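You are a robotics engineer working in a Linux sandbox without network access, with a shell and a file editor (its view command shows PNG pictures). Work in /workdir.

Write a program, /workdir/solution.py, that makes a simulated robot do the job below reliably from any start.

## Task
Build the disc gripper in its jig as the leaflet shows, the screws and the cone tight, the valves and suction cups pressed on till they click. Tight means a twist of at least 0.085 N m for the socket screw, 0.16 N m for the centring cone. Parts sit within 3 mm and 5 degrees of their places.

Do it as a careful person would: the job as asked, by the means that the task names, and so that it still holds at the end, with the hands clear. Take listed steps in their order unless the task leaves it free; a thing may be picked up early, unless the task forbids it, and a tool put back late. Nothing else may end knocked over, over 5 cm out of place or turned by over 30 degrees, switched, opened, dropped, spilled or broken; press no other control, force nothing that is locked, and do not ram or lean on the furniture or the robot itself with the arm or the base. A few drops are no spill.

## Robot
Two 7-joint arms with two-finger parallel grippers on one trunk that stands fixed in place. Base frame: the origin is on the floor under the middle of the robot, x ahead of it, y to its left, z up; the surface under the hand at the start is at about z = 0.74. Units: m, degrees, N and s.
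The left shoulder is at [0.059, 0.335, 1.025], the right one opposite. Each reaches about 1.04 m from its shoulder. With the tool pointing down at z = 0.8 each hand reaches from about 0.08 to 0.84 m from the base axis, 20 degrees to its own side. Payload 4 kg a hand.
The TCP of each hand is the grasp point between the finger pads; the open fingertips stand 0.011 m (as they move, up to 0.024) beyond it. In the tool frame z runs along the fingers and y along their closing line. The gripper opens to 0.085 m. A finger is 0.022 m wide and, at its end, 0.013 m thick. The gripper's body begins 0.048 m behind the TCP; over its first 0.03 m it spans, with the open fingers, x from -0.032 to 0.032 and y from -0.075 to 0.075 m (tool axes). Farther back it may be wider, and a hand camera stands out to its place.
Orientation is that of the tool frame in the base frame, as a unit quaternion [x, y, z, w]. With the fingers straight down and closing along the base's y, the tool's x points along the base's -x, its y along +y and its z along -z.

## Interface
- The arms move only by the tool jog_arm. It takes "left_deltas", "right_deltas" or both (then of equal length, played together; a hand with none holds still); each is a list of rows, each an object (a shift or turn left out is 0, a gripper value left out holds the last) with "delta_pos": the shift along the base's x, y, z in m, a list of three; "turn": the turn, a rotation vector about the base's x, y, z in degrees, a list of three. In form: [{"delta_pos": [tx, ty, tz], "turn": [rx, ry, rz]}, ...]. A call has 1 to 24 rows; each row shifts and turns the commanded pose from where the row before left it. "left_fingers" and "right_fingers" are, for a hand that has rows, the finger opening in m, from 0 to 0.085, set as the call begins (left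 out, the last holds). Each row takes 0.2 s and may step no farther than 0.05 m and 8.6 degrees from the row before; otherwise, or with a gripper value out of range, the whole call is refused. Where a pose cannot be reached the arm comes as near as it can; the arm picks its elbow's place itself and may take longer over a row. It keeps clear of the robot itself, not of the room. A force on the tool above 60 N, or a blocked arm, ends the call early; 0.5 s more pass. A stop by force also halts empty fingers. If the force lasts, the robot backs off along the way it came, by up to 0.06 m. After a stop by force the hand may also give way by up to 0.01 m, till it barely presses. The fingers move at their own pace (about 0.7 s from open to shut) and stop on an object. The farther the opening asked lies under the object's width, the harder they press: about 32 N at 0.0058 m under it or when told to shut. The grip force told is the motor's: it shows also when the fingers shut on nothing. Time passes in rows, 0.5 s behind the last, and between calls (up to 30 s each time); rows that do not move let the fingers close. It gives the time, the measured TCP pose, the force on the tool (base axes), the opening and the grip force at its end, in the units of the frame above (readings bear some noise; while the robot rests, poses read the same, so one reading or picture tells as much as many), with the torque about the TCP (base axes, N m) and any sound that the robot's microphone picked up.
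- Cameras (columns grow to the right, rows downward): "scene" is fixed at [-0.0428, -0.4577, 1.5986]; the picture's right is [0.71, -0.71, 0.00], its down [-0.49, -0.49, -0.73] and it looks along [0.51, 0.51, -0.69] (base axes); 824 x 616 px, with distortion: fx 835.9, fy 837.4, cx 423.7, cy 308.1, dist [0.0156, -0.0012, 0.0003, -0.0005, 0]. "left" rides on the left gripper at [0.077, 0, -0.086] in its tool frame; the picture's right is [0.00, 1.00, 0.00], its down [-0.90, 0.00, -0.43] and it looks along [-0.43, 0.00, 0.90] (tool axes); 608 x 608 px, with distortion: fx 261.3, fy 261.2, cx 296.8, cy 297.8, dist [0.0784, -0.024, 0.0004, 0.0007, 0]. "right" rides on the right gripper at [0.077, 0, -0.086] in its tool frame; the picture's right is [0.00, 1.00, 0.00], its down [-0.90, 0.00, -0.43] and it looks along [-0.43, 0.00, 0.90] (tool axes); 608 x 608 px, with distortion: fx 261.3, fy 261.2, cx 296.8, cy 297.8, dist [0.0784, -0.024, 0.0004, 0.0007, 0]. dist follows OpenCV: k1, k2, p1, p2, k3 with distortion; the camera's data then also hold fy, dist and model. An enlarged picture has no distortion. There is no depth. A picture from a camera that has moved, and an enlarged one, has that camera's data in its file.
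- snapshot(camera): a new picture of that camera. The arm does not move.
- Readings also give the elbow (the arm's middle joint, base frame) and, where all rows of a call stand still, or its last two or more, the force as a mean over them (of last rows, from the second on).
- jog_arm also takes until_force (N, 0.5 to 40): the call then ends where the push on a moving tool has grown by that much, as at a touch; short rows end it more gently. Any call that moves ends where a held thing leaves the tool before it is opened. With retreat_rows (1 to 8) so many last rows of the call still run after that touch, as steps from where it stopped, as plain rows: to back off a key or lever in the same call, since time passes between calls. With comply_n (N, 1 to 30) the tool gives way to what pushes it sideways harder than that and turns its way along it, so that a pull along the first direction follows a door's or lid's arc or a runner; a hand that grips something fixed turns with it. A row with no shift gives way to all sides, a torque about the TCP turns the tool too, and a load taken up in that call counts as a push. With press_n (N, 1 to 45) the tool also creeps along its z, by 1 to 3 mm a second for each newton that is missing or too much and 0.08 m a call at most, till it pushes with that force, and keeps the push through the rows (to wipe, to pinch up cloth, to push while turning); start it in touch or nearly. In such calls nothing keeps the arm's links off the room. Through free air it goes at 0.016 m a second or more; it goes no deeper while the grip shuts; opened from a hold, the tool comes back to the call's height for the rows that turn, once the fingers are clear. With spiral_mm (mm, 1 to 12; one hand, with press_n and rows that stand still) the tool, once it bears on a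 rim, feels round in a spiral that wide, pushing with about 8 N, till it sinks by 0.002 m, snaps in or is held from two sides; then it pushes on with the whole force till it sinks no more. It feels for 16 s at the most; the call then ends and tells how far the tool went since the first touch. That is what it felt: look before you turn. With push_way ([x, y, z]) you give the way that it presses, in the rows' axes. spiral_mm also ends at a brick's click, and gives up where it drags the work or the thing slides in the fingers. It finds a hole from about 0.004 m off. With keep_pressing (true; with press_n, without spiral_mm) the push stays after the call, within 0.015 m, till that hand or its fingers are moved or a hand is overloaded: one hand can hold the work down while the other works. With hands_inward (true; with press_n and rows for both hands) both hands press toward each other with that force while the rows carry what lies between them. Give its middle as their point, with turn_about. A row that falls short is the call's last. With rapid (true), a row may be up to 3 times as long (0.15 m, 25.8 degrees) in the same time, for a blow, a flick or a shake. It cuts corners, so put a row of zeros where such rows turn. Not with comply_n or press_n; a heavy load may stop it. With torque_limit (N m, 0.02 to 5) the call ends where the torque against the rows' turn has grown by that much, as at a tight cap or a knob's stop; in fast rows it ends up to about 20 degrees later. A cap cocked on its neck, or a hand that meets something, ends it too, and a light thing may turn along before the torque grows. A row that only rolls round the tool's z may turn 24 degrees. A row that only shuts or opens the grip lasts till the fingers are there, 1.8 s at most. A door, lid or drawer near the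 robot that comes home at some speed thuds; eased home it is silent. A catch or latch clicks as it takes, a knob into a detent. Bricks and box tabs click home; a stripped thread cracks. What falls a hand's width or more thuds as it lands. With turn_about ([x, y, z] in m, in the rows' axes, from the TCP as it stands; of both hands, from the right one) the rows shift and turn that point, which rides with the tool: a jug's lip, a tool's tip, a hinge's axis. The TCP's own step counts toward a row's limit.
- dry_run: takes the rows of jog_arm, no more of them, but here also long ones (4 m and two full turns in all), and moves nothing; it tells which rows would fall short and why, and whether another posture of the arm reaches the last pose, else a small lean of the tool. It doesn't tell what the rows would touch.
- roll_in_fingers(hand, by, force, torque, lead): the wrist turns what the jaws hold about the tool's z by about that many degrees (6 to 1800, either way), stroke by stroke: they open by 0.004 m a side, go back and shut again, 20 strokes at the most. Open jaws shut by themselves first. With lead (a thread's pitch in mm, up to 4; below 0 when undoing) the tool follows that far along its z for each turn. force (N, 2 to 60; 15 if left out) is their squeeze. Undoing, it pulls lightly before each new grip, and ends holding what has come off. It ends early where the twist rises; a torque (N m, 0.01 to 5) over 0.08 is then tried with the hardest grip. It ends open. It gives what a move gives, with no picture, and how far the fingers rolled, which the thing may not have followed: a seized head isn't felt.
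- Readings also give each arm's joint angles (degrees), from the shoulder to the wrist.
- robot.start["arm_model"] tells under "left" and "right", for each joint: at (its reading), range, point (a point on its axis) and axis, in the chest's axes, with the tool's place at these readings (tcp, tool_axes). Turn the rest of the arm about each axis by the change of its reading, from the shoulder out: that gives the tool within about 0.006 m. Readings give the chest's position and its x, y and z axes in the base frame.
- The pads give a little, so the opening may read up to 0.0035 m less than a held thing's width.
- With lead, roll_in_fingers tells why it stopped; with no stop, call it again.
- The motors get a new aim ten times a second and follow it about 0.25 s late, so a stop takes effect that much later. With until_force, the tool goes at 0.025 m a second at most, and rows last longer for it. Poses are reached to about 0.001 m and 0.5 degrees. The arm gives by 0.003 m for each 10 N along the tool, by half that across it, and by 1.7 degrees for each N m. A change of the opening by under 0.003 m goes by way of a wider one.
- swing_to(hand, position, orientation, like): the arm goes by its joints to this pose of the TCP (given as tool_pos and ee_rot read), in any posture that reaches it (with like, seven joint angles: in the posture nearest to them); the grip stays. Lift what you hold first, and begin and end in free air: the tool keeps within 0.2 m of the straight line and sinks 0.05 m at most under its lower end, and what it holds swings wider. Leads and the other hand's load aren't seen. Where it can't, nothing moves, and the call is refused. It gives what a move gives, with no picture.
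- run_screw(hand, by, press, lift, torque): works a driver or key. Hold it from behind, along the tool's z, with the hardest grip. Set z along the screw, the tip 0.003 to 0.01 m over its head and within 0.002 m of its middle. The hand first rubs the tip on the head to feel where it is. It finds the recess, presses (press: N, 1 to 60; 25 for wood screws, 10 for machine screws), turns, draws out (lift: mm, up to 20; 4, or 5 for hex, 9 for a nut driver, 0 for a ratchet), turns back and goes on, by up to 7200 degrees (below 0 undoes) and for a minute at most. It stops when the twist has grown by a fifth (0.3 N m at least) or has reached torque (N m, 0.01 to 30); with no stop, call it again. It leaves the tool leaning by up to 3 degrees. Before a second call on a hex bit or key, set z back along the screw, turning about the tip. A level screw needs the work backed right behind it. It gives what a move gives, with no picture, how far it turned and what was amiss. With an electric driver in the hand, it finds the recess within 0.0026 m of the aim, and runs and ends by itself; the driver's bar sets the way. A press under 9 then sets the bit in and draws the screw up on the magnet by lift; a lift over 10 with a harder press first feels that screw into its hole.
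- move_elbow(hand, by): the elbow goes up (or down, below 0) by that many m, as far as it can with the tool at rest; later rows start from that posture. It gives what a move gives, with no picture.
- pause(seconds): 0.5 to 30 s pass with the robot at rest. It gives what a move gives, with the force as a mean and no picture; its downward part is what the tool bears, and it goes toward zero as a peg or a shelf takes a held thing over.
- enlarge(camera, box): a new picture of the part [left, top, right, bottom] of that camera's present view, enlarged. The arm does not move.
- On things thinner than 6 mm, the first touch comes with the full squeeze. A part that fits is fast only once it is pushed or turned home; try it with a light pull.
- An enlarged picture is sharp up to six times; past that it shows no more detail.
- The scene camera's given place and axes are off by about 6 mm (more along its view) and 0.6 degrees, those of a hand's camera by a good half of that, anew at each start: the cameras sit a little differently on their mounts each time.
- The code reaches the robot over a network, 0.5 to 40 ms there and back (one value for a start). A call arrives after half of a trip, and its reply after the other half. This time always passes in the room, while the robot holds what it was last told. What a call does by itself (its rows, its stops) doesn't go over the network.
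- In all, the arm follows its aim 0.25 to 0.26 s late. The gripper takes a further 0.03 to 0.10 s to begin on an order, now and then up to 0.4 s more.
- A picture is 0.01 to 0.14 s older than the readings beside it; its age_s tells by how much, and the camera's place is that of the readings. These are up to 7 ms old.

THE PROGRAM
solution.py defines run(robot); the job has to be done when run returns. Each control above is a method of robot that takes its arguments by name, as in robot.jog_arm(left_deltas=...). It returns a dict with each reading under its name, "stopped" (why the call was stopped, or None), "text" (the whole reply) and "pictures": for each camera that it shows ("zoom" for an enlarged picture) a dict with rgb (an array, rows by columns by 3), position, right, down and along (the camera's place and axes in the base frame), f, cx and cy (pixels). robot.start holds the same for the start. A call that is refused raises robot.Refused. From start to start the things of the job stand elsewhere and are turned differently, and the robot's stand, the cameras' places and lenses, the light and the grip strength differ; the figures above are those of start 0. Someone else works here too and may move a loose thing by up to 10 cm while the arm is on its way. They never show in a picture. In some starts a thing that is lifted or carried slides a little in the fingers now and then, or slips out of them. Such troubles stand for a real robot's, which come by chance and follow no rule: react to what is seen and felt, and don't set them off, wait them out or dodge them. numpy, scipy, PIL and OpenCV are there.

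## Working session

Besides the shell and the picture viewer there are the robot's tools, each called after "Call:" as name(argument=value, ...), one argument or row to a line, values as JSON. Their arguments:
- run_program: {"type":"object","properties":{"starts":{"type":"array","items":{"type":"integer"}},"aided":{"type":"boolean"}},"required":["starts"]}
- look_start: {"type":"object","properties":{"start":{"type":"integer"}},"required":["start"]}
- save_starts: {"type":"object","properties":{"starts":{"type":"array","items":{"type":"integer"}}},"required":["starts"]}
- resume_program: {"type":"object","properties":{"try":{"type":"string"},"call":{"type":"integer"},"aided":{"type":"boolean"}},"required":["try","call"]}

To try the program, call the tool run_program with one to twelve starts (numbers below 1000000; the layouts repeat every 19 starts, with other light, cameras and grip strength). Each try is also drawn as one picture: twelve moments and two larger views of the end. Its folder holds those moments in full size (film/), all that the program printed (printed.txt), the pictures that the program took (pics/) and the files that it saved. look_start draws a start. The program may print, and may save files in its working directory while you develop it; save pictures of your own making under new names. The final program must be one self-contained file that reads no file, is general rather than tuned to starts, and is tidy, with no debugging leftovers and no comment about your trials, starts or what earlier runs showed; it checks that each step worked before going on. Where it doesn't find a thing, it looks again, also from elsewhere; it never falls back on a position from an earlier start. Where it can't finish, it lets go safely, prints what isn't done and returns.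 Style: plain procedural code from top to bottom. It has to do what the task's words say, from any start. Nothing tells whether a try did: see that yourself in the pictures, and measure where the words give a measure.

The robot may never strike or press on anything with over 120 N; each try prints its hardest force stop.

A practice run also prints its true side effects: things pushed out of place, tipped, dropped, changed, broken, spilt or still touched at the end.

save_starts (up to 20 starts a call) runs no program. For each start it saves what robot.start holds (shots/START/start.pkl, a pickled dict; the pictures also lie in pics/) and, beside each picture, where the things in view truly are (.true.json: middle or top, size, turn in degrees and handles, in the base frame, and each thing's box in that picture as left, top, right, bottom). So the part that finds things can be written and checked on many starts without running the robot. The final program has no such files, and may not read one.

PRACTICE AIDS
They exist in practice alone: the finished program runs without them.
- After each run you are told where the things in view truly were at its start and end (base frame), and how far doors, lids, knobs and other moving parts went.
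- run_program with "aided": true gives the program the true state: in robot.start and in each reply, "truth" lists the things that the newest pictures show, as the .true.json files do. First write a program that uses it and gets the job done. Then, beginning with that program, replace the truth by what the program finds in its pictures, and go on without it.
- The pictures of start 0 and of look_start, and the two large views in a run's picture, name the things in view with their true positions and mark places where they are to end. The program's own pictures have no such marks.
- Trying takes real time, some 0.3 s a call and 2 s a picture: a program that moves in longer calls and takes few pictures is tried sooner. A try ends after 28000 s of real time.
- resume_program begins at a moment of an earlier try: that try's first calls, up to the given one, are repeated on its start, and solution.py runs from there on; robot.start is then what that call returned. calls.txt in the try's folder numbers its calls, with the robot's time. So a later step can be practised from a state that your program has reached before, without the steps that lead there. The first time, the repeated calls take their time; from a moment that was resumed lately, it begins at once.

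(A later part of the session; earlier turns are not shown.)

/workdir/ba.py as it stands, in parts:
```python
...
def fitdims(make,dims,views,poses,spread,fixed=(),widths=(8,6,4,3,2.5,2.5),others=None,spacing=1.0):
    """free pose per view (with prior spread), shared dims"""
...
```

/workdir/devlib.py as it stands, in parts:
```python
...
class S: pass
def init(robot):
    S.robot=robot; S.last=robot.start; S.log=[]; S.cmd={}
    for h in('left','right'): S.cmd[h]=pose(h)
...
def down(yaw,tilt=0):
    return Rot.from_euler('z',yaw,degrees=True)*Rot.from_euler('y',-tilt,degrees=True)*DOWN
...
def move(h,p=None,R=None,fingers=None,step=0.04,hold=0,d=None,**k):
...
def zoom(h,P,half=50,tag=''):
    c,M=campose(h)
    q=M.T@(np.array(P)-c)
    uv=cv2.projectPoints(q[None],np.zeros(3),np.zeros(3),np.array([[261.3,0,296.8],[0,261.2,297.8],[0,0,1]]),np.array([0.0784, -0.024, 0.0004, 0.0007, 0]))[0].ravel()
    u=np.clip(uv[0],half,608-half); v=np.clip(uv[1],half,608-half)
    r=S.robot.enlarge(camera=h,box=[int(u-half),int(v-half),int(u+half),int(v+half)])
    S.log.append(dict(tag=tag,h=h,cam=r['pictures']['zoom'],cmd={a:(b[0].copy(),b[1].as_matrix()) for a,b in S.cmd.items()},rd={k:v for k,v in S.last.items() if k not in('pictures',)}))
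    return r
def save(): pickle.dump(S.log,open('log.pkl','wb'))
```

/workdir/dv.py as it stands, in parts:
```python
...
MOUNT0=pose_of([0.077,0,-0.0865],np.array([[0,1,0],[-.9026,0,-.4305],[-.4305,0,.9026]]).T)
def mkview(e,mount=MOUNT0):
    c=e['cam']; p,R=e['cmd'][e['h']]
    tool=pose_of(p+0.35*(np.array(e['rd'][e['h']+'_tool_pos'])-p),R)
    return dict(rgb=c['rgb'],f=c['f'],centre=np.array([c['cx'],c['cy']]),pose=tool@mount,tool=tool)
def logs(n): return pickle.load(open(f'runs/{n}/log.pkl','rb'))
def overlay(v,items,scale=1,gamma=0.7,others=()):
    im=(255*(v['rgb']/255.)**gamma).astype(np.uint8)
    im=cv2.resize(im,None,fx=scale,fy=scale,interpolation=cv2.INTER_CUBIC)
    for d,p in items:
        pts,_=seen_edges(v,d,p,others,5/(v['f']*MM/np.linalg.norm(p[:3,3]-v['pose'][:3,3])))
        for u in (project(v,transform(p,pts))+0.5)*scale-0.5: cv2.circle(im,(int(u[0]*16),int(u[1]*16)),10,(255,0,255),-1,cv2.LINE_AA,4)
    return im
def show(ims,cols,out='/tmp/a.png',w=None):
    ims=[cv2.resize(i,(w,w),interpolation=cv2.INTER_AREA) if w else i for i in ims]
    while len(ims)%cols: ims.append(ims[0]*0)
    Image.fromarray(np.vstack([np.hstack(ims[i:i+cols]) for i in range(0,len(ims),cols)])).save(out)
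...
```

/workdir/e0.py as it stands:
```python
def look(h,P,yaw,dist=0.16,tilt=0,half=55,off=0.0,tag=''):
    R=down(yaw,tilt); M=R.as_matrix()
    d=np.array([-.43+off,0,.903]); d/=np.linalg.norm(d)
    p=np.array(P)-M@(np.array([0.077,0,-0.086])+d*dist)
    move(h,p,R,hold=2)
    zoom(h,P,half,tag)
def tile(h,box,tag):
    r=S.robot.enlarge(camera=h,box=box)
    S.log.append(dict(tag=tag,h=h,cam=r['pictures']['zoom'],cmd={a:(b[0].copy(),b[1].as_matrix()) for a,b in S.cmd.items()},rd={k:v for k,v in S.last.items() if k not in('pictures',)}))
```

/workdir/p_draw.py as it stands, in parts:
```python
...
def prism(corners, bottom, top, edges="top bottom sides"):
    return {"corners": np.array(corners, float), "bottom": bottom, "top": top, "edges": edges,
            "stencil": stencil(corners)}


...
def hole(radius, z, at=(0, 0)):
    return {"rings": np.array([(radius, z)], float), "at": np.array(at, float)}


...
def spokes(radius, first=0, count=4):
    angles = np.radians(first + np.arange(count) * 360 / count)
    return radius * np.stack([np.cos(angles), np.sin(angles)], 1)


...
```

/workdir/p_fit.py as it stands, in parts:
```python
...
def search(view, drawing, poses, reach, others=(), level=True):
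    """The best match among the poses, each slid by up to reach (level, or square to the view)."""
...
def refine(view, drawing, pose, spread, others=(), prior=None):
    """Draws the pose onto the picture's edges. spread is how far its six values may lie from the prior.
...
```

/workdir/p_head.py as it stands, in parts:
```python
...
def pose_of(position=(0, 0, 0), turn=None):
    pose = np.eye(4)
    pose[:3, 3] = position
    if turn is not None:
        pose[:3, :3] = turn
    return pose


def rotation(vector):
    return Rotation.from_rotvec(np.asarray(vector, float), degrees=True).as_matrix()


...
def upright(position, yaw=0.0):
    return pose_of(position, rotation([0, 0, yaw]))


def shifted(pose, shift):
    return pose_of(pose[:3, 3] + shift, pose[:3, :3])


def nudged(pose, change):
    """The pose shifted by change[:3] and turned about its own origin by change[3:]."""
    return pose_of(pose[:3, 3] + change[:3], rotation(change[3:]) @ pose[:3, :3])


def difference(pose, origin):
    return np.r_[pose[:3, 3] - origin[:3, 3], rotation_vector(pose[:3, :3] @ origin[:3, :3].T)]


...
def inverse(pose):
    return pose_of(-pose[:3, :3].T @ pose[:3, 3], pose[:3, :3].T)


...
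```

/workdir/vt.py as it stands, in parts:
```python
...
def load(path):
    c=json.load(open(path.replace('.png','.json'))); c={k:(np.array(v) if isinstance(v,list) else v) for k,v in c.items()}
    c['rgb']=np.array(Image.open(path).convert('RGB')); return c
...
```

Call:
run_program(
  starts=[2,17],
  aided=true,
)

```text
start 2: the program ran to its end; ended at 66 s after 61 calls; force stops 0; side effects: none; picture: runs/009_start2/film.png
truly, at the start (base frame, m): wrist block middle [0.379, 0.034, 0.765], turned 84.0 degrees; cross plate middle [0.471, 0.168, 0.759], turned 1.0 degrees; coil spring middle [0.342, -0.072, 0.751], turned -77.0 degrees; coil spring middle [0.626, -0.078, 0.751], turned -41.0 degrees; coil spring middle [0.587, -0.197, 0.751], turned 79.0 degrees; coil spring middle [0.44, -0.533, 0.751], turned -53.0 degrees; socket screw middle [0.588, -0.32, 0.775], turned -90.0 degrees; socket screw middle [0.588, -0.36, 0.775], turned -90.0 degrees; centring cone middle [0.351, -0.211, 0.764], turned -59.0 degrees; red air valve middle [0.532, -0.033, 0.752], turned 64.0 degrees; red air valve middle [0.368, 0.279, 0.752], turned -144.0 degrees; red air valve middle [0.516, -0.09, 0.752], turned -133.0 degrees; red air valve middle [0.445, -0.005, 0.752], turned 37.0 degrees; suction cup middle [0.444, -0.244, 0.751], turned 89.0 degrees; suction cup middle [0.39, -0.401, 0.751], turned -94.0 degrees; suction cup middle [0.607, -0.143, 0.751], turned 139.0 degrees
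truly, at the end (base frame, m): wrist block middle [0.379, 0.034, 0.765], turned 84.0 degrees; cross plate middle [0.471, 0.168, 0.759], turned 1.0 degrees; coil spring middle [0.342, -0.072, 0.751], turned -77.0 degrees; coil spring middle [0.626, -0.078, 0.751], turned -41.0 degrees; coil spring middle [0.587, -0.197, 0.751], turned 79.0 degrees; coil spring middle [0.44, -0.533, 0.751], turned -53.0 degrees; socket screw middle [0.588, -0.32, 0.775], turned -90.0 degrees; socket screw middle [0.588, -0.36, 0.775], turned -90.0 degrees; centring cone middle [0.351, -0.211, 0.764], turned -59.0 degrees; red air valve middle [0.532, -0.033, 0.752], turned 64.0 degrees; red air valve middle [0.368, 0.279, 0.752], turned -144.0 degrees; red air valve middle [0.516, -0.09, 0.752], turned -133.0 degrees; red air valve middle [0.445, -0.005, 0.752], turned 37.0 degrees; suction cup middle [0.444, -0.244, 0.751], turned 89.0 degrees; suction cup middle [0.39, -0.401, 0.751], turned -94.0 degrees; suction cup middle [0.607, -0.143, 0.751], turned 139.0 degrees

start 17: the program ran to its end; ended at 65 s after 61 calls; force stops 0; side effects: none; picture: runs/009_start17/film.png
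truly, at the start (base frame, m): wrist block middle [0.392, 0.156, 0.765], turned -16.0 degrees; cross plate middle [0.536, 0.246, 0.759], turned -173.0 degrees; coil spring middle [0.402, 0.063, 0.751], turned -14.0 degrees; coil spring middle [0.469, -0.281, 0.751], turned 125.0 degrees; coil spring middle [0.471, -0.125, 0.751], turned 175.0 degrees; coil spring middle [0.585, -0.116, 0.751], turned 178.0 degrees; socket screw middle [0.638, -0.17, 0.775], turned -90.0 degrees; socket screw middle [0.638, -0.21, 0.775], turned -90.0 degrees; centring cone middle [0.481, 0.432, 0.764], turned 179.0 degrees; red air valve middle [0.636, 0.39, 0.752], turned -124.0 degrees; red air valve middle [0.563, 0.096, 0.752], turned 44.0 degrees; red air valve middle [0.612, 0.0, 0.752], turned -135.0 degrees; red air valve middle [0.642, 0.151, 0.752], turned 22.0 degrees; suction cup middle [0.5, 0.122, 0.751], turned -11.0 degrees; suction cup middle [0.418, -0.257, 0.751], turned 171.0 degrees; suction cup middle [0.467, -0.08, 0.751], turned 152.0 degrees
truly, at the end (base frame, m): wrist block middle [0.392, 0.156, 0.765], turned -16.0 degrees; cross plate middle [0.536, 0.246, 0.759], turned -173.0 degrees; coil spring middle [0.402, 0.063, 0.751], turned -14.0 degrees; coil spring middle [0.469, -0.281, 0.751], turned 125.0 degrees; coil spring middle [0.471, -0.125, 0.751], turned 175.0 degrees; coil spring middle [0.585, -0.116, 0.751], turned 178.0 degrees; socket screw middle [0.638, -0.17, 0.775], turned -90.0 degrees; socket screw middle [0.638, -0.21, 0.775], turned -90.0 degrees; centring cone middle [0.481, 0.432, 0.764], turned 179.0 degrees; red air valve middle [0.636, 0.39, 0.752], turned -124.0 degrees; red air valve middle [0.563, 0.096, 0.752],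 turned 44.0 degrees; red air valve middle [0.612, 0.0, 0.752], turned -135.0 degrees; red air valve middle [0.642, 0.151, 0.752], turned 22.0 degrees; suction cup middle [0.5, 0.122, 0.751], turned -11.0 degrees; suction cup middle [0.418, -0.257, 0.751], turned 171.0 degrees; suction cup middle [0.467, -0.08, 0.751], turned 152.0 degrees
```

```bash
cd /workdir; cat > /tmp/t.py <<'E'
exec(open('ba.py').read())
def PLATE(t=8,hr=3.3,hd=19,hub=34,w=11,nk=32,sh=79,e1=84.4,e1w=6,tip=86,nr=2.75,nd=46,nh=16,pr=3.5,pd=75,ph=39,sr=3.5,sz=20):
    o=[]
    for a in (0,90,180,270):
        o.append(rotation([0,0,a])[:2,:2]@[hub,0])
        o+=[rotation([0,0,a+45])[:2,:2]@q for q in [(nk,-w),(sh,-w),(e1,-e1w),(tip,0),(e1,e1w),(sh,w),(nk,w)]]
    return [prism(o,0,t,'top')]+[hole(hr,t,a) for a in spokes(hd)]+[peg(nr,t,nh,a,0.7) for a in spokes(nd,45)]+[peg(pr,t,ph,a) for a in spokes(pd,45)]+[peg(sr,t,sz,(0,0),0.5)]
import inspect
dims={k:p.default for k,p in inspect.signature(PLATE).parameters.items()}
VV=[];PP=[];D=PLATE()
for s in [2,17]:
    for e in logs(f'009_start{s}'):
        t=e['truth']; J=upright([*t['centre'][:2],0.74],t['yaw'])
        v=mkview(e); p=search(v,D,[shifted(J,[0,0,z]) for z in(-.004,0,.004)],0.01); p,sh=refine(v,D,p,[.003]*3+[.4]*3); v.pop('slopes'); v['J']=J; v['e']=e; VV.append(v);PP.append(p)
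d,P=fitdims(PLATE,dims,VV[::2],PP[::2],[.003]*3+[.4]*3,spacing=1.5,fixed=['hd','t'])
D=PLATE(**d)
G=[]
for v,p in zip(VV,PP):
    p,sh=refine(v,D,p,[.003]*3+[.4]*3); v.pop('slopes'); e=v['e'];h='left'
    G.append(dict(c=inverse(v['pose'])@p,sh=sh,J=v['J'],cmd=pose_of(*e['cmd'][h]),rd=pose_of(e['rd'][h+'_tool_pos'],Rotation.from_quat(e['rd'][h+'_ee_rot']).as_matrix()),cam=pose_of(e['cam']['position'],np.array([e['cam'][k] for k in('right','down','along')]).T)@inverse(MOUNT0),q=e['rd'][h+'_joint angles']))
pickle.dump(G,open('/tmp/G.pkl','wb'))
show([overlay(VV[::2][i],[(D,P[i])]) for i in (0,3,20)],3)
E
python3 /tmp/t.py
cat > /tmp/u.py <<'E'
exec(open('ba.py').read())
G=pickle.load(open('/tmp/G.pkl','rb'))
for g in G[:30],G[30:]:
  for src in 'cmd','rd','cam':
    def res(x):
        m=nudged(MOUNT0,x[:6]); J=nudged(g[0]['J'],np.r_[x[6:9],0,0,x[9]]); r=[]
        for a in g:
            c=a['c'].copy(); c[:3,3]*=1+x[10]
            r.append(difference(a[src]@m@c,J)/np.r_[[.0006]*3,[.15]*3])
        return np.r_[np.ravel(r),x[:3]/.003,x[3:6]/.4,x[10]/.02]
    o=least_squares(res,np.zeros(11),x_scale=[.001]*3+[.1]*3+[.001]*3+[.1,.001])
    r=res(o.x)[:-7].reshape(-1,6)*np.r_[[.6]*3,[.15]*3]
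    print(src,'mount',o.x[:3]*1000,o.x[3:6],'pos',o.x[6:9]*1000,round(o.x[9],2),'scale',round(o.x[10],4),'rms',np.sqrt((r**2).mean(0)),np.array([a['sh'] for a in g]).min().round(2))
    if src=='cmd' and g[0] is G[0]:
        for a,rr in zip(g,r): print('   ',rr,difference(a['rd'],a['cmd'])*np.r_[[1000]*3,1,1,1],round(a['sh'],2))
E
python3 /tmp/u.py
```

```text
{'t': 8.0, 'hr': 3.29, 'hd': 19.0, 'hub': 34.04, 'w': 11.06, 'nk': 32.03, 'sh': 73.97, 'e1': 81.78, 'e1w': 7.81, 'tip': 84.98, 'nr': 2.78, 'nd': 45.3, 'nh': 17.0, 'pr': 3.95, 'pd': 73.95, 'ph': 38.54, 'sr': 3.49, 'sz': 21.9} share 0.8965997726615238
cmd mount [-2.09 -0.08  1.74] [ 0.06  0.12 -0.14] pos [-1.46  0.08 -0.87] 0.4 scale -0.0 rms [0.66 0.59 0.33 0.11 0.11 0.11] 0.86
    [ 0.2  -1.23 -0.08 -0.23 -0.12  0.19] [ 0.88  0.65  0.47  0.09  0.13 -0.1 ] 0.92
    [ 0.31 -1.09 -0.14 -0.3  -0.13  0.22] [ 0.88  0.65  0.37  0.2   0.16 -0.1 ] 0.86
    [-0.49 -0.34  0.61 -0.06  0.16 -0.11] [ 1.93 -1.18  0.85  0.02 -0.11  0.28] 0.91
    [-0.73 -0.38  0.86 -0.05  0.21 -0.11] [ 1.83  0.7   0.43  0.04 -0.23  0.28] 0.91
    [-0.32 -0.04  0.28 -0.11  0.08 -0.01] [ 2.17 -0.58  1.61  0.03 -0.11  0.03] 0.9
    [ 0.28  0.23 -0.19 -0.11  0.01  0.15] [ 0.89 -0.91  1.8   0.04  0.08 -0.14] 0.92
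    [ 0.35  0.34 -0.25 -0.07 -0.03  0.15] [ 0.89 -0.91  1.7   0.13  0.08  0.12] 0.88
    [-0.55 -0.11 -0.09 -0.02 -0.15 -0.11] [ 1.87  0.02  2.03 -0.04  0.23  0.28] 0.9
    [ 0.34 -0.02  0.34 -0.01 -0.13 -0.1 ] [ 0.68  0.11  2.69 -0.04  0.23  0.28] 0.9
    [-0.61  0.48  0.08  0.18  0.01  0.02] [ 2.08  0.7   0.96 -0.18  0.03  0.08] 0.93
    [-1.02  1.15 -0.03  0.07  0.16 -0.01] [ 1.57 -0.95  0.24  0.02 -0.11  0.04] 0.93
    [-0.84  1.12 -0.15  0.08  0.17 -0.05] [ 1.47 -0.85  0.24  0.02 -0.11  0.15] 0.88
    [-0.97  1.18 -0.16  0.07 -0.09 -0.01] [ 3.66 -1.27  1.4  -0.04  0.03  0.15] 0.91
    [-0.14  0.05 -0.28 -0.03 -0.05 -0.04] [1.9  0.6  0.78 0.17 0.12 0.21] 0.91
    [ 0.78 -0.17  0.07 -0.02 -0.15 -0.13] [ 1.01 -0.02  1.63  0.08  0.24  0.09] 0.95
    [ 1.28  0.3  -0.41  0.08 -0.04  0.05] [ 0.79  0.46  1.66 -0.11  0.2   0.12] 0.93
    [ 1.27  0.49 -0.55  0.07 -0.02  0.08] [ 0.89  0.36  1.66 -0.11  0.2   0.12] 0.93
    [ 0.27 -0.58 -0.38 -0.03  0.12  0.07] [ 0.69 -0.25  2.11 -0.04 -0.13  0.2 ] 0.94
    [ 0.23  0.45 -0.17  0.06  0.14 -0.14] [ 0.71  0.11  1.76 -0.07 -0.23  0.29] 0.93
    [-0.24  0.18 -0.17 -0.19 -0.03 -0.08] [ 2.85 -0.01  0.78  0.33 -0.14  0.18] 0.91
    [-0.87  0.2   0.51 -0.03  0.06 -0.08] [ 0.75 -0.74  0.52  0.32 -0.02  0.29] 0.9
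    [-0.86 -0.25  0.33 -0.11  0.1  -0.05] [ 0.75 -0.74  0.32  0.32 -0.02  0.29] 0.88
    [-0.43  0.47 -0.22  0.01 -0.01  0.15] [ 1.83  0.41  1.14 -0.1  -0.07  0.03] 0.88
    [ 0.36 -0.29 -0.19 -0.1  -0.11 -0.08] [ 0.84 -0.21  0.85  0.22  0.08  0.24] 0.91
    [ 0.6   0.06 -0.53  0.1   0.06 -0.15] [ 0.09 -0.61  2.02  0.    0.    0.3 ] 0.9
    [ 0.32 -0.52  0.13 -0.13  0.05 -0.04] [ 1.    0.6   0.65  0.11 -0.23  0.24] 0.92
    [ 0.18 -0.49 -0.15 -0.14  0.01 -0.06] [ 1.    0.6   0.65  0.11 -0.23  0.24] 0.89
    [ 1.29  0.23  0.43  0.04 -0.13 -0.09] [0.58 0.55 1.83 0.06 0.02 0.09] 0.89
    [-0.47 -0.55  0.23  0.01  0.19  0.15] [ 0.06  0.99  0.55  0.2  -0.28 -0.04] 0.89
    [ 0.5  -0.85  0.26 -0.19 -0.11  0.21] [ 1.1   0.61  0.06  0.29  0.08 -0.11] 0.9
rd mount [-2.31  0.56  4.16] [0.06 0.04 0.04] pos [-0.24  0.24 -0.61] 0.36 scale -0.0066 rms [0.54 0.51 0.65 0.09 0.07 0.08] 0.86
cam mount [-1.41  0.55  0.79] [0.01 0.03 0.04] pos [-0.98  0.45  0.68] 0.33 scale 0.0032 rms [0.44 0.66 0.57 0.06 0.06 0.04] 0.86
cmd mount [-0.61 -2.42  1.69] [-0.1   0.47 -0.36] pos [-0.09  0.61 -1.02] 0.21 scale 0.0057 rms [0.99 0.61 0.85 0.1  0.15 0.11] 0.83
rd mount [-1.08 -1.58  2.45] [-0.12  0.49 -0.17] pos [-0.57  0.12  0.73] 0.03 scale -0.0003 rms [0.7  0.59 0.59 0.1  0.07 0.07] 0.83
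cam mount [-0.46 -1.57  0.12] [-0.12  0.5  -0.18] pos [0.12 0.25 1.04] 0.04 scale 0.0097 rms [0.52 0.64 0.55 0.06 0.07 0.06] 0.83
```

View /tmp/a.png

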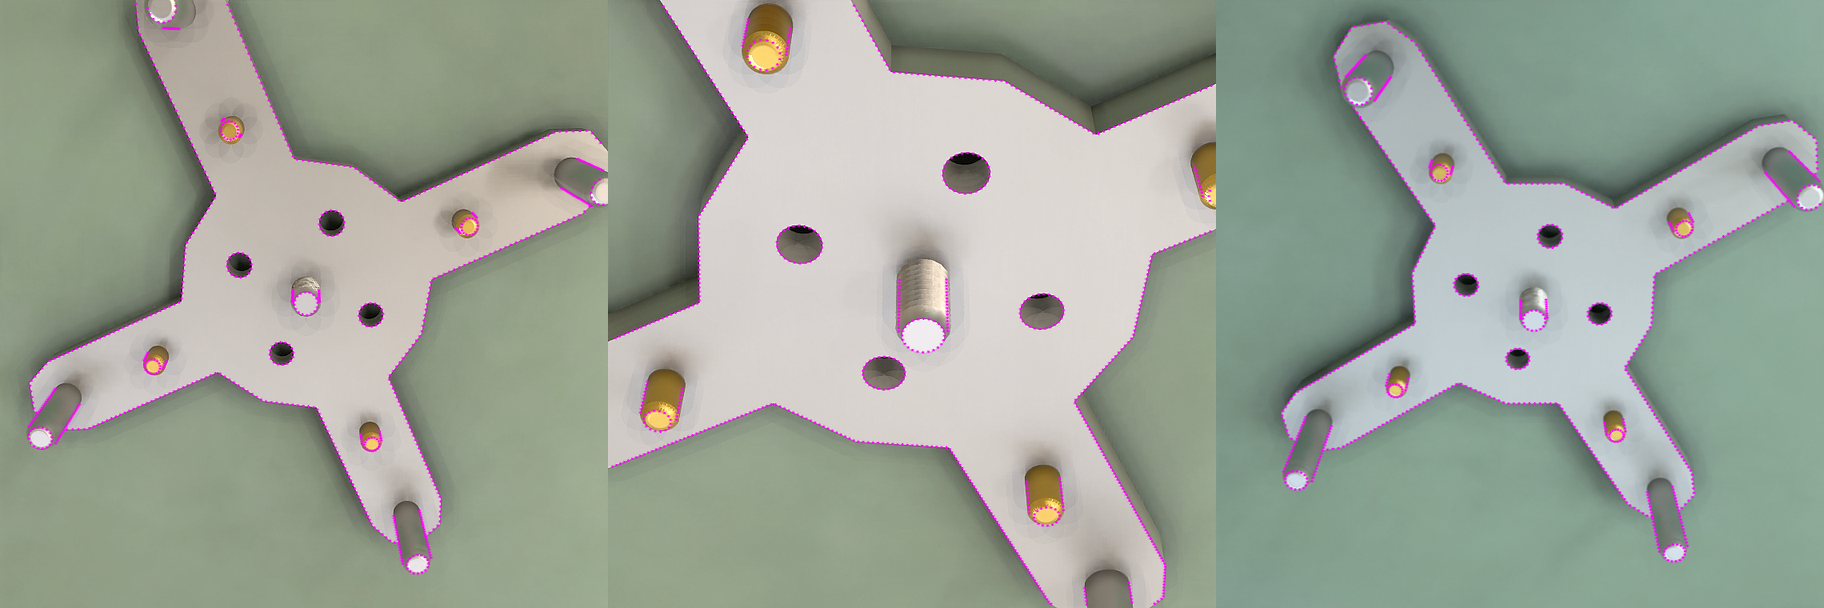

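```bash
cd /workdir
cat > e1.py <<'E'
def run(robot):
    init(robot)
    for h,s in(('left',1),('right',-1)):
        move(h,[0.45,s*0.3,1.0],down(s*15))
        for op,half in((0.07,110),(0.05,85),(0.03,65),(0.008,55)):
            move(h,fingers=op,hold=4)
            p,R=S.cmd[h]
            zoom(h,p-[0,0,0.003],half,tag=f'finger {op}')
    pl=[t for t in robot.start['truth'] if t['name']=='cross plate'][0]
    P=np.array(pl['centre']); P[2]=0.75
    move('left',fingers=0.085)
    for i,yaw in enumerate([20,65,110,155,200,245,290,245,200,155,110,65]):
        dist=[0.17,0.2,0.25][i%3]
        look('left',P,yaw,dist,[0,-15,0,15][i%4],half=int(0.085/dist*261),off=0.1,tag='plate'); S.log[-1]['truth']=pl
    save()
E
python3 build.py devlib.py e0.py e1.py
```

```text
(no output)
```

Call:
run_program(
  starts=[21,36,14,15],
  aided=true,
)

```text
start 21: the program ran to its end; ended at 44 s after 43 calls; force stops 0; side effects: none; picture: runs/010_start21/film.png
truly, at the start (base frame, m): wrist block middle [0.379, 0.034, 0.765], turned 84.0 degrees; cross plate middle [0.471, 0.168, 0.759], turned 1.0 degrees; coil spring middle [0.342, -0.072, 0.751], turned -77.0 degrees; coil spring middle [0.626, -0.078, 0.751], turned -41.0 degrees; coil spring middle [0.588, -0.197, 0.751], turned 79.0 degrees; coil spring middle [0.44, -0.533, 0.751], turned -53.0 degrees; socket screw middle [0.588, -0.32, 0.775], turned -90.0 degrees; socket screw middle [0.588, -0.36, 0.775], turned -90.0 degrees; centring cone middle [0.352, -0.211, 0.764], turned -59.0 degrees; red air valve middle [0.532, -0.032, 0.752], turned 64.0 degrees; red air valve middle [0.368, 0.279, 0.752], turned -144.0 degrees; red air valve middle [0.516, -0.09, 0.752], turned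 -133.0 degrees; red air valve middle [0.445, -0.005, 0.752], turned 37.0 degrees; suction cup middle [0.444, -0.244, 0.751], turned 89.0 degrees; suction cup middle [0.391, -0.401, 0.751], turned -94.0 degrees; suction cup middle [0.607, -0.142, 0.751], turned 140.0 degrees
truly, at the end (base frame, m): wrist block middle [0.379, 0.034, 0.765], turned 84.0 degrees; cross plate middle [0.471, 0.168, 0.759], turned 1.0 degrees; coil spring middle [0.342, -0.072, 0.751], turned -77.0 degrees; coil spring middle [0.626, -0.078, 0.751], turned -41.0 degrees; coil spring middle [0.588, -0.197, 0.751], turned 79.0 degrees; coil spring middle [0.44, -0.533, 0.751], turned -53.0 degrees; socket screw middle [0.588, -0.32, 0.775], turned -90.0 degrees; socket screw middle [0.588, -0.36, 0.775], turned -90.0 degrees; centring cone middle [0.352, -0.211, 0.764], turned -59.0 degrees; red air valve middle [0.532, -0.032, 0.752], turned 64.0 degrees; red air valve middle [0.368, 0.279, 0.752], turned -144.0 degrees; red air valve middle [0.516, -0.09, 0.752], turned -133.0 degrees; red air valve middle [0.445, -0.005, 0.752], turned 37.0 degrees; suction cup middle [0.444, -0.244, 0.751], turned 89.0 degrees; suction cup middle [0.391, -0.401, 0.751], turned -94.0 degrees; suction cup middle [0.607, -0.142, 0.751], turned 140.0 degrees

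start 36: the program ran to its end; ended at 45 s after 43 calls; force stops 0; side effects: none; picture: runs/010_start36/film.png
truly, at the start (base frame, m): wrist block middle [0.392, 0.156, 0.765], turned -16.0 degrees; cross plate middle [0.535, 0.246, 0.759], turned -173.0 degrees; coil spring middle [0.402, 0.063, 0.751], turned -14.0 degrees; coil spring middle [0.469, -0.281, 0.751], turned 125.0 degrees; coil spring middle [0.471, -0.125, 0.751], turned 175.0 degrees; coil spring middle [0.585, -0.116, 0.751], turned 178.0 degrees; socket screw middle [0.638, -0.17, 0.775], turned -90.0 degrees; socket screw middle [0.638, -0.21, 0.775], turned -90.0 degrees; centring cone middle [0.481, 0.432, 0.764], turned 179.0 degrees; red air valve middle [0.636, 0.39, 0.752], turned -124.0 degrees; red air valve middle [0.563, 0.096, 0.752], turned 44.0 degrees; red air valve middle [0.612, 0.0, 0.752], turned -135.0 degrees; red air valve middle [0.642, 0.151, 0.752], turned 22.0 degrees; suction cup middle [0.5, 0.122, 0.751], turned -11.0 degrees; suction cup middle [0.418, -0.257, 0.751], turned 171.0 degrees; suction cup middle [0.467, -0.08, 0.751], turned 152.0 degrees
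truly, at the end (base frame, m): wrist block middle [0.392, 0.156, 0.765], turned -16.0 degrees; cross plate middle [0.535, 0.246, 0.759], turned -173.0 degrees; coil spring middle [0.402, 0.063, 0.751], turned -14.0 degrees; coil spring middle [0.469, -0.281, 0.751], turned 125.0 degrees; coil spring middle [0.471, -0.125, 0.751], turned 175.0 degrees; coil spring middle [0.585, -0.116, 0.751], turned 178.0 degrees; socket screw middle [0.638, -0.17, 0.775], turned -90.0 degrees; socket screw middle [0.638, -0.21, 0.775], turned -90.0 degrees; centring cone middle [0.481, 0.432, 0.764], turned 179.0 degrees; red air valve middle [0.636, 0.39, 0.752], turned -124.0 degrees; red air valve middle [0.563, 0.096, 0.752], turned 44.0 degrees; red air valve middle [0.612, 0.0, 0.752], turned -135.0 degrees; red air valve middle [0.642, 0.151, 0.752], turned 22.0 degrees; suction cup middle [0.5, 0.122, 0.751], turned -11.0 degrees; suction cup middle [0.418, -0.257, 0.751], turned 171.0 degrees; suction cup middle [0.467, -0.08, 0.751], turned 152.0 degrees

start 14: the program ran to its end; ended at 45 s after 43 calls; force stops 0; side effects: none; picture: runs/010_start14/film.png
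truly, at the start (base frame, m): wrist block middle [0.373, 0.036, 0.765], turned -178.0 degrees; cross plate middle [0.561, 0.185, 0.759], turned -15.0 degrees; coil spring middle [0.414, -0.478, 0.751], turned 75.0 degrees; coil spring middle [0.536, -0.075, 0.751], turned -63.0 degrees; coil spring middle [0.418, -0.388, 0.751], turned -145.0 degrees; coil spring middle [0.474, -0.444, 0.751], turned -32.0 degrees; socket screw middle [0.588, -0.27, 0.775], turned -90.0 degrees; socket screw middle [0.588, -0.31, 0.775], turned -90.0 degrees; centring cone middle [0.39, 0.226, 0.764], turned -78.0 degrees; red air valve middle [0.448, 0.061, 0.752], turned 106.0 degrees; red air valve middle [0.448, 0.226, 0.752], turned 161.0 degrees; red air valve middle [0.534, -0.162, 0.752], turned -29.0 degrees; red air valve middle [0.545, -0.03, 0.752], turned 47.0 degrees; suction cup middle [0.621, -0.106, 0.751], turned -97.0 degrees; suction cup middle [0.601, 0.059, 0.751], turned -102.0 degrees; suction cup middle [0.501, -0.003, 0.751], turned -119.0 degrees
truly, at the end (base frame, m): wrist block middle [0.373, 0.036, 0.765], turned -178.0 degrees; cross plate middle [0.561, 0.185, 0.759], turned -15.0 degrees; coil spring middle [0.414, -0.478, 0.751], turned 75.0 degrees; coil spring middle [0.536, -0.075, 0.751], turned -63.0 degrees; coil spring middle [0.418, -0.388, 0.751], turned -145.0 degrees; coil spring middle [0.474, -0.444, 0.751], turned -32.0 degrees; socket screw middle [0.588, -0.27, 0.775], turned -90.0 degrees; socket screw middle [0.588, -0.31, 0.775], turned -90.0 degrees; centring cone middle [0.39, 0.226, 0.764], turned -78.0 degrees; red air valve middle [0.448, 0.061, 0.752], turned 106.0 degrees; red air valve middle [0.448, 0.226,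 0.752], turned 161.0 degrees; red air valve middle [0.534, -0.162, 0.752], turned -29.0 degrees; red air valve middle [0.545, -0.03, 0.752], turned 47.0 degrees; suction cup middle [0.621, -0.106, 0.751], turned -97.0 degrees; suction cup middle [0.601, 0.059, 0.751], turned -102.0 degrees; suction cup middle [0.501, -0.003, 0.751], turned -119.0 degrees

start 15: the program ran to its end; ended at 44 s after 43 calls; force stops 0; side effects: none; picture: runs/010_start15/film.png
truly, at the start (base frame, m): wrist block middle [0.465, -0.112, 0.765], turned -146.0 degrees; cross plate middle [0.51, 0.237, 0.759], turned 58.0 degrees; coil spring middle [0.444, -0.298, 0.751], turned 110.0 degrees; coil spring middle [0.705, -0.211, 0.751], turned 41.0 degrees; coil spring middle [0.417, -0.213, 0.751], turned 151.0 degrees; coil spring middle [0.541, -0.462, 0.751], turned 148.0 degrees; socket screw middle [0.638, -0.22, 0.775], turned -90.0 degrees; socket screw middle [0.638, -0.26, 0.775], turned -90.0 degrees; centring cone middle [0.696, 0.048, 0.764], turned 7.0 degrees; red air valve middle [0.411, 0.106, 0.752], turned -153.0 degrees; red air valve middle [0.365, 0.272, 0.752], turned 6.0 degrees; red air valve middle [0.399, 0.389, 0.752], turned 51.0 degrees; red air valve middle [0.44, -0.033, 0.752], turned 10.0 degrees; suction cup middle [0.556, -0.234, 0.751], turned -26.0 degrees; suction cup middle [0.587, -0.163, 0.751], turned -156.0 degrees; suction cup middle [0.56, -0.417, 0.751], turned -17.0 degrees
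truly, at the end (base frame, m): wrist block middle [0.465, -0.112, 0.765], turned -146.0 degrees; cross plate middle [0.51, 0.237, 0.759], turned 58.0 degrees; coil spring middle [0.444, -0.298, 0.751], turned 110.0 degrees; coil spring middle [0.705, -0.211, 0.751], turned 41.0 degrees; coil spring middle [0.417, -0.213, 0.751], turned 151.0 degrees; coil spring middle [0.541, -0.462, 0.751], turned 148.0 degrees; socket screw middle [0.638, -0.22, 0.775], turned -90.0 degrees; socket screw middle [0.638, -0.26, 0.775], turned -90.0 degrees; centring cone middle [0.696, 0.048, 0.764], turned 7.0 degrees; red air valve middle [0.411, 0.106, 0.752], turned -153.0 degrees; red air valve middle [0.365, 0.272, 0.752], turned 6.0 degrees; red air valve middle [0.399, 0.389, 0.752], turned 51.0 degrees; red air valve middle [0.44, -0.033, 0.752], turned 10.0 degrees; suction cup middle [0.556, -0.234, 0.751], turned -26.0 degrees; suction cup middle [0.587, -0.163, 0.751], turned -156.0 degrees; suction cup middle [0.56, -0.417, 0.751], turned -17.0 degrees
```

```bash
cd /workdir; python3 - <<'E'
exec(open('ba.py').read())
ims=[]
for s,k in [(21,1),(21,3),(14,6)]:
    e=logs(f'010_start{s}')[k]; ims.append((255*(e['cam']['rgb']/255.)**.6).astype(np.uint8))
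show(ims,3)
E
```

```text
(no output)
```

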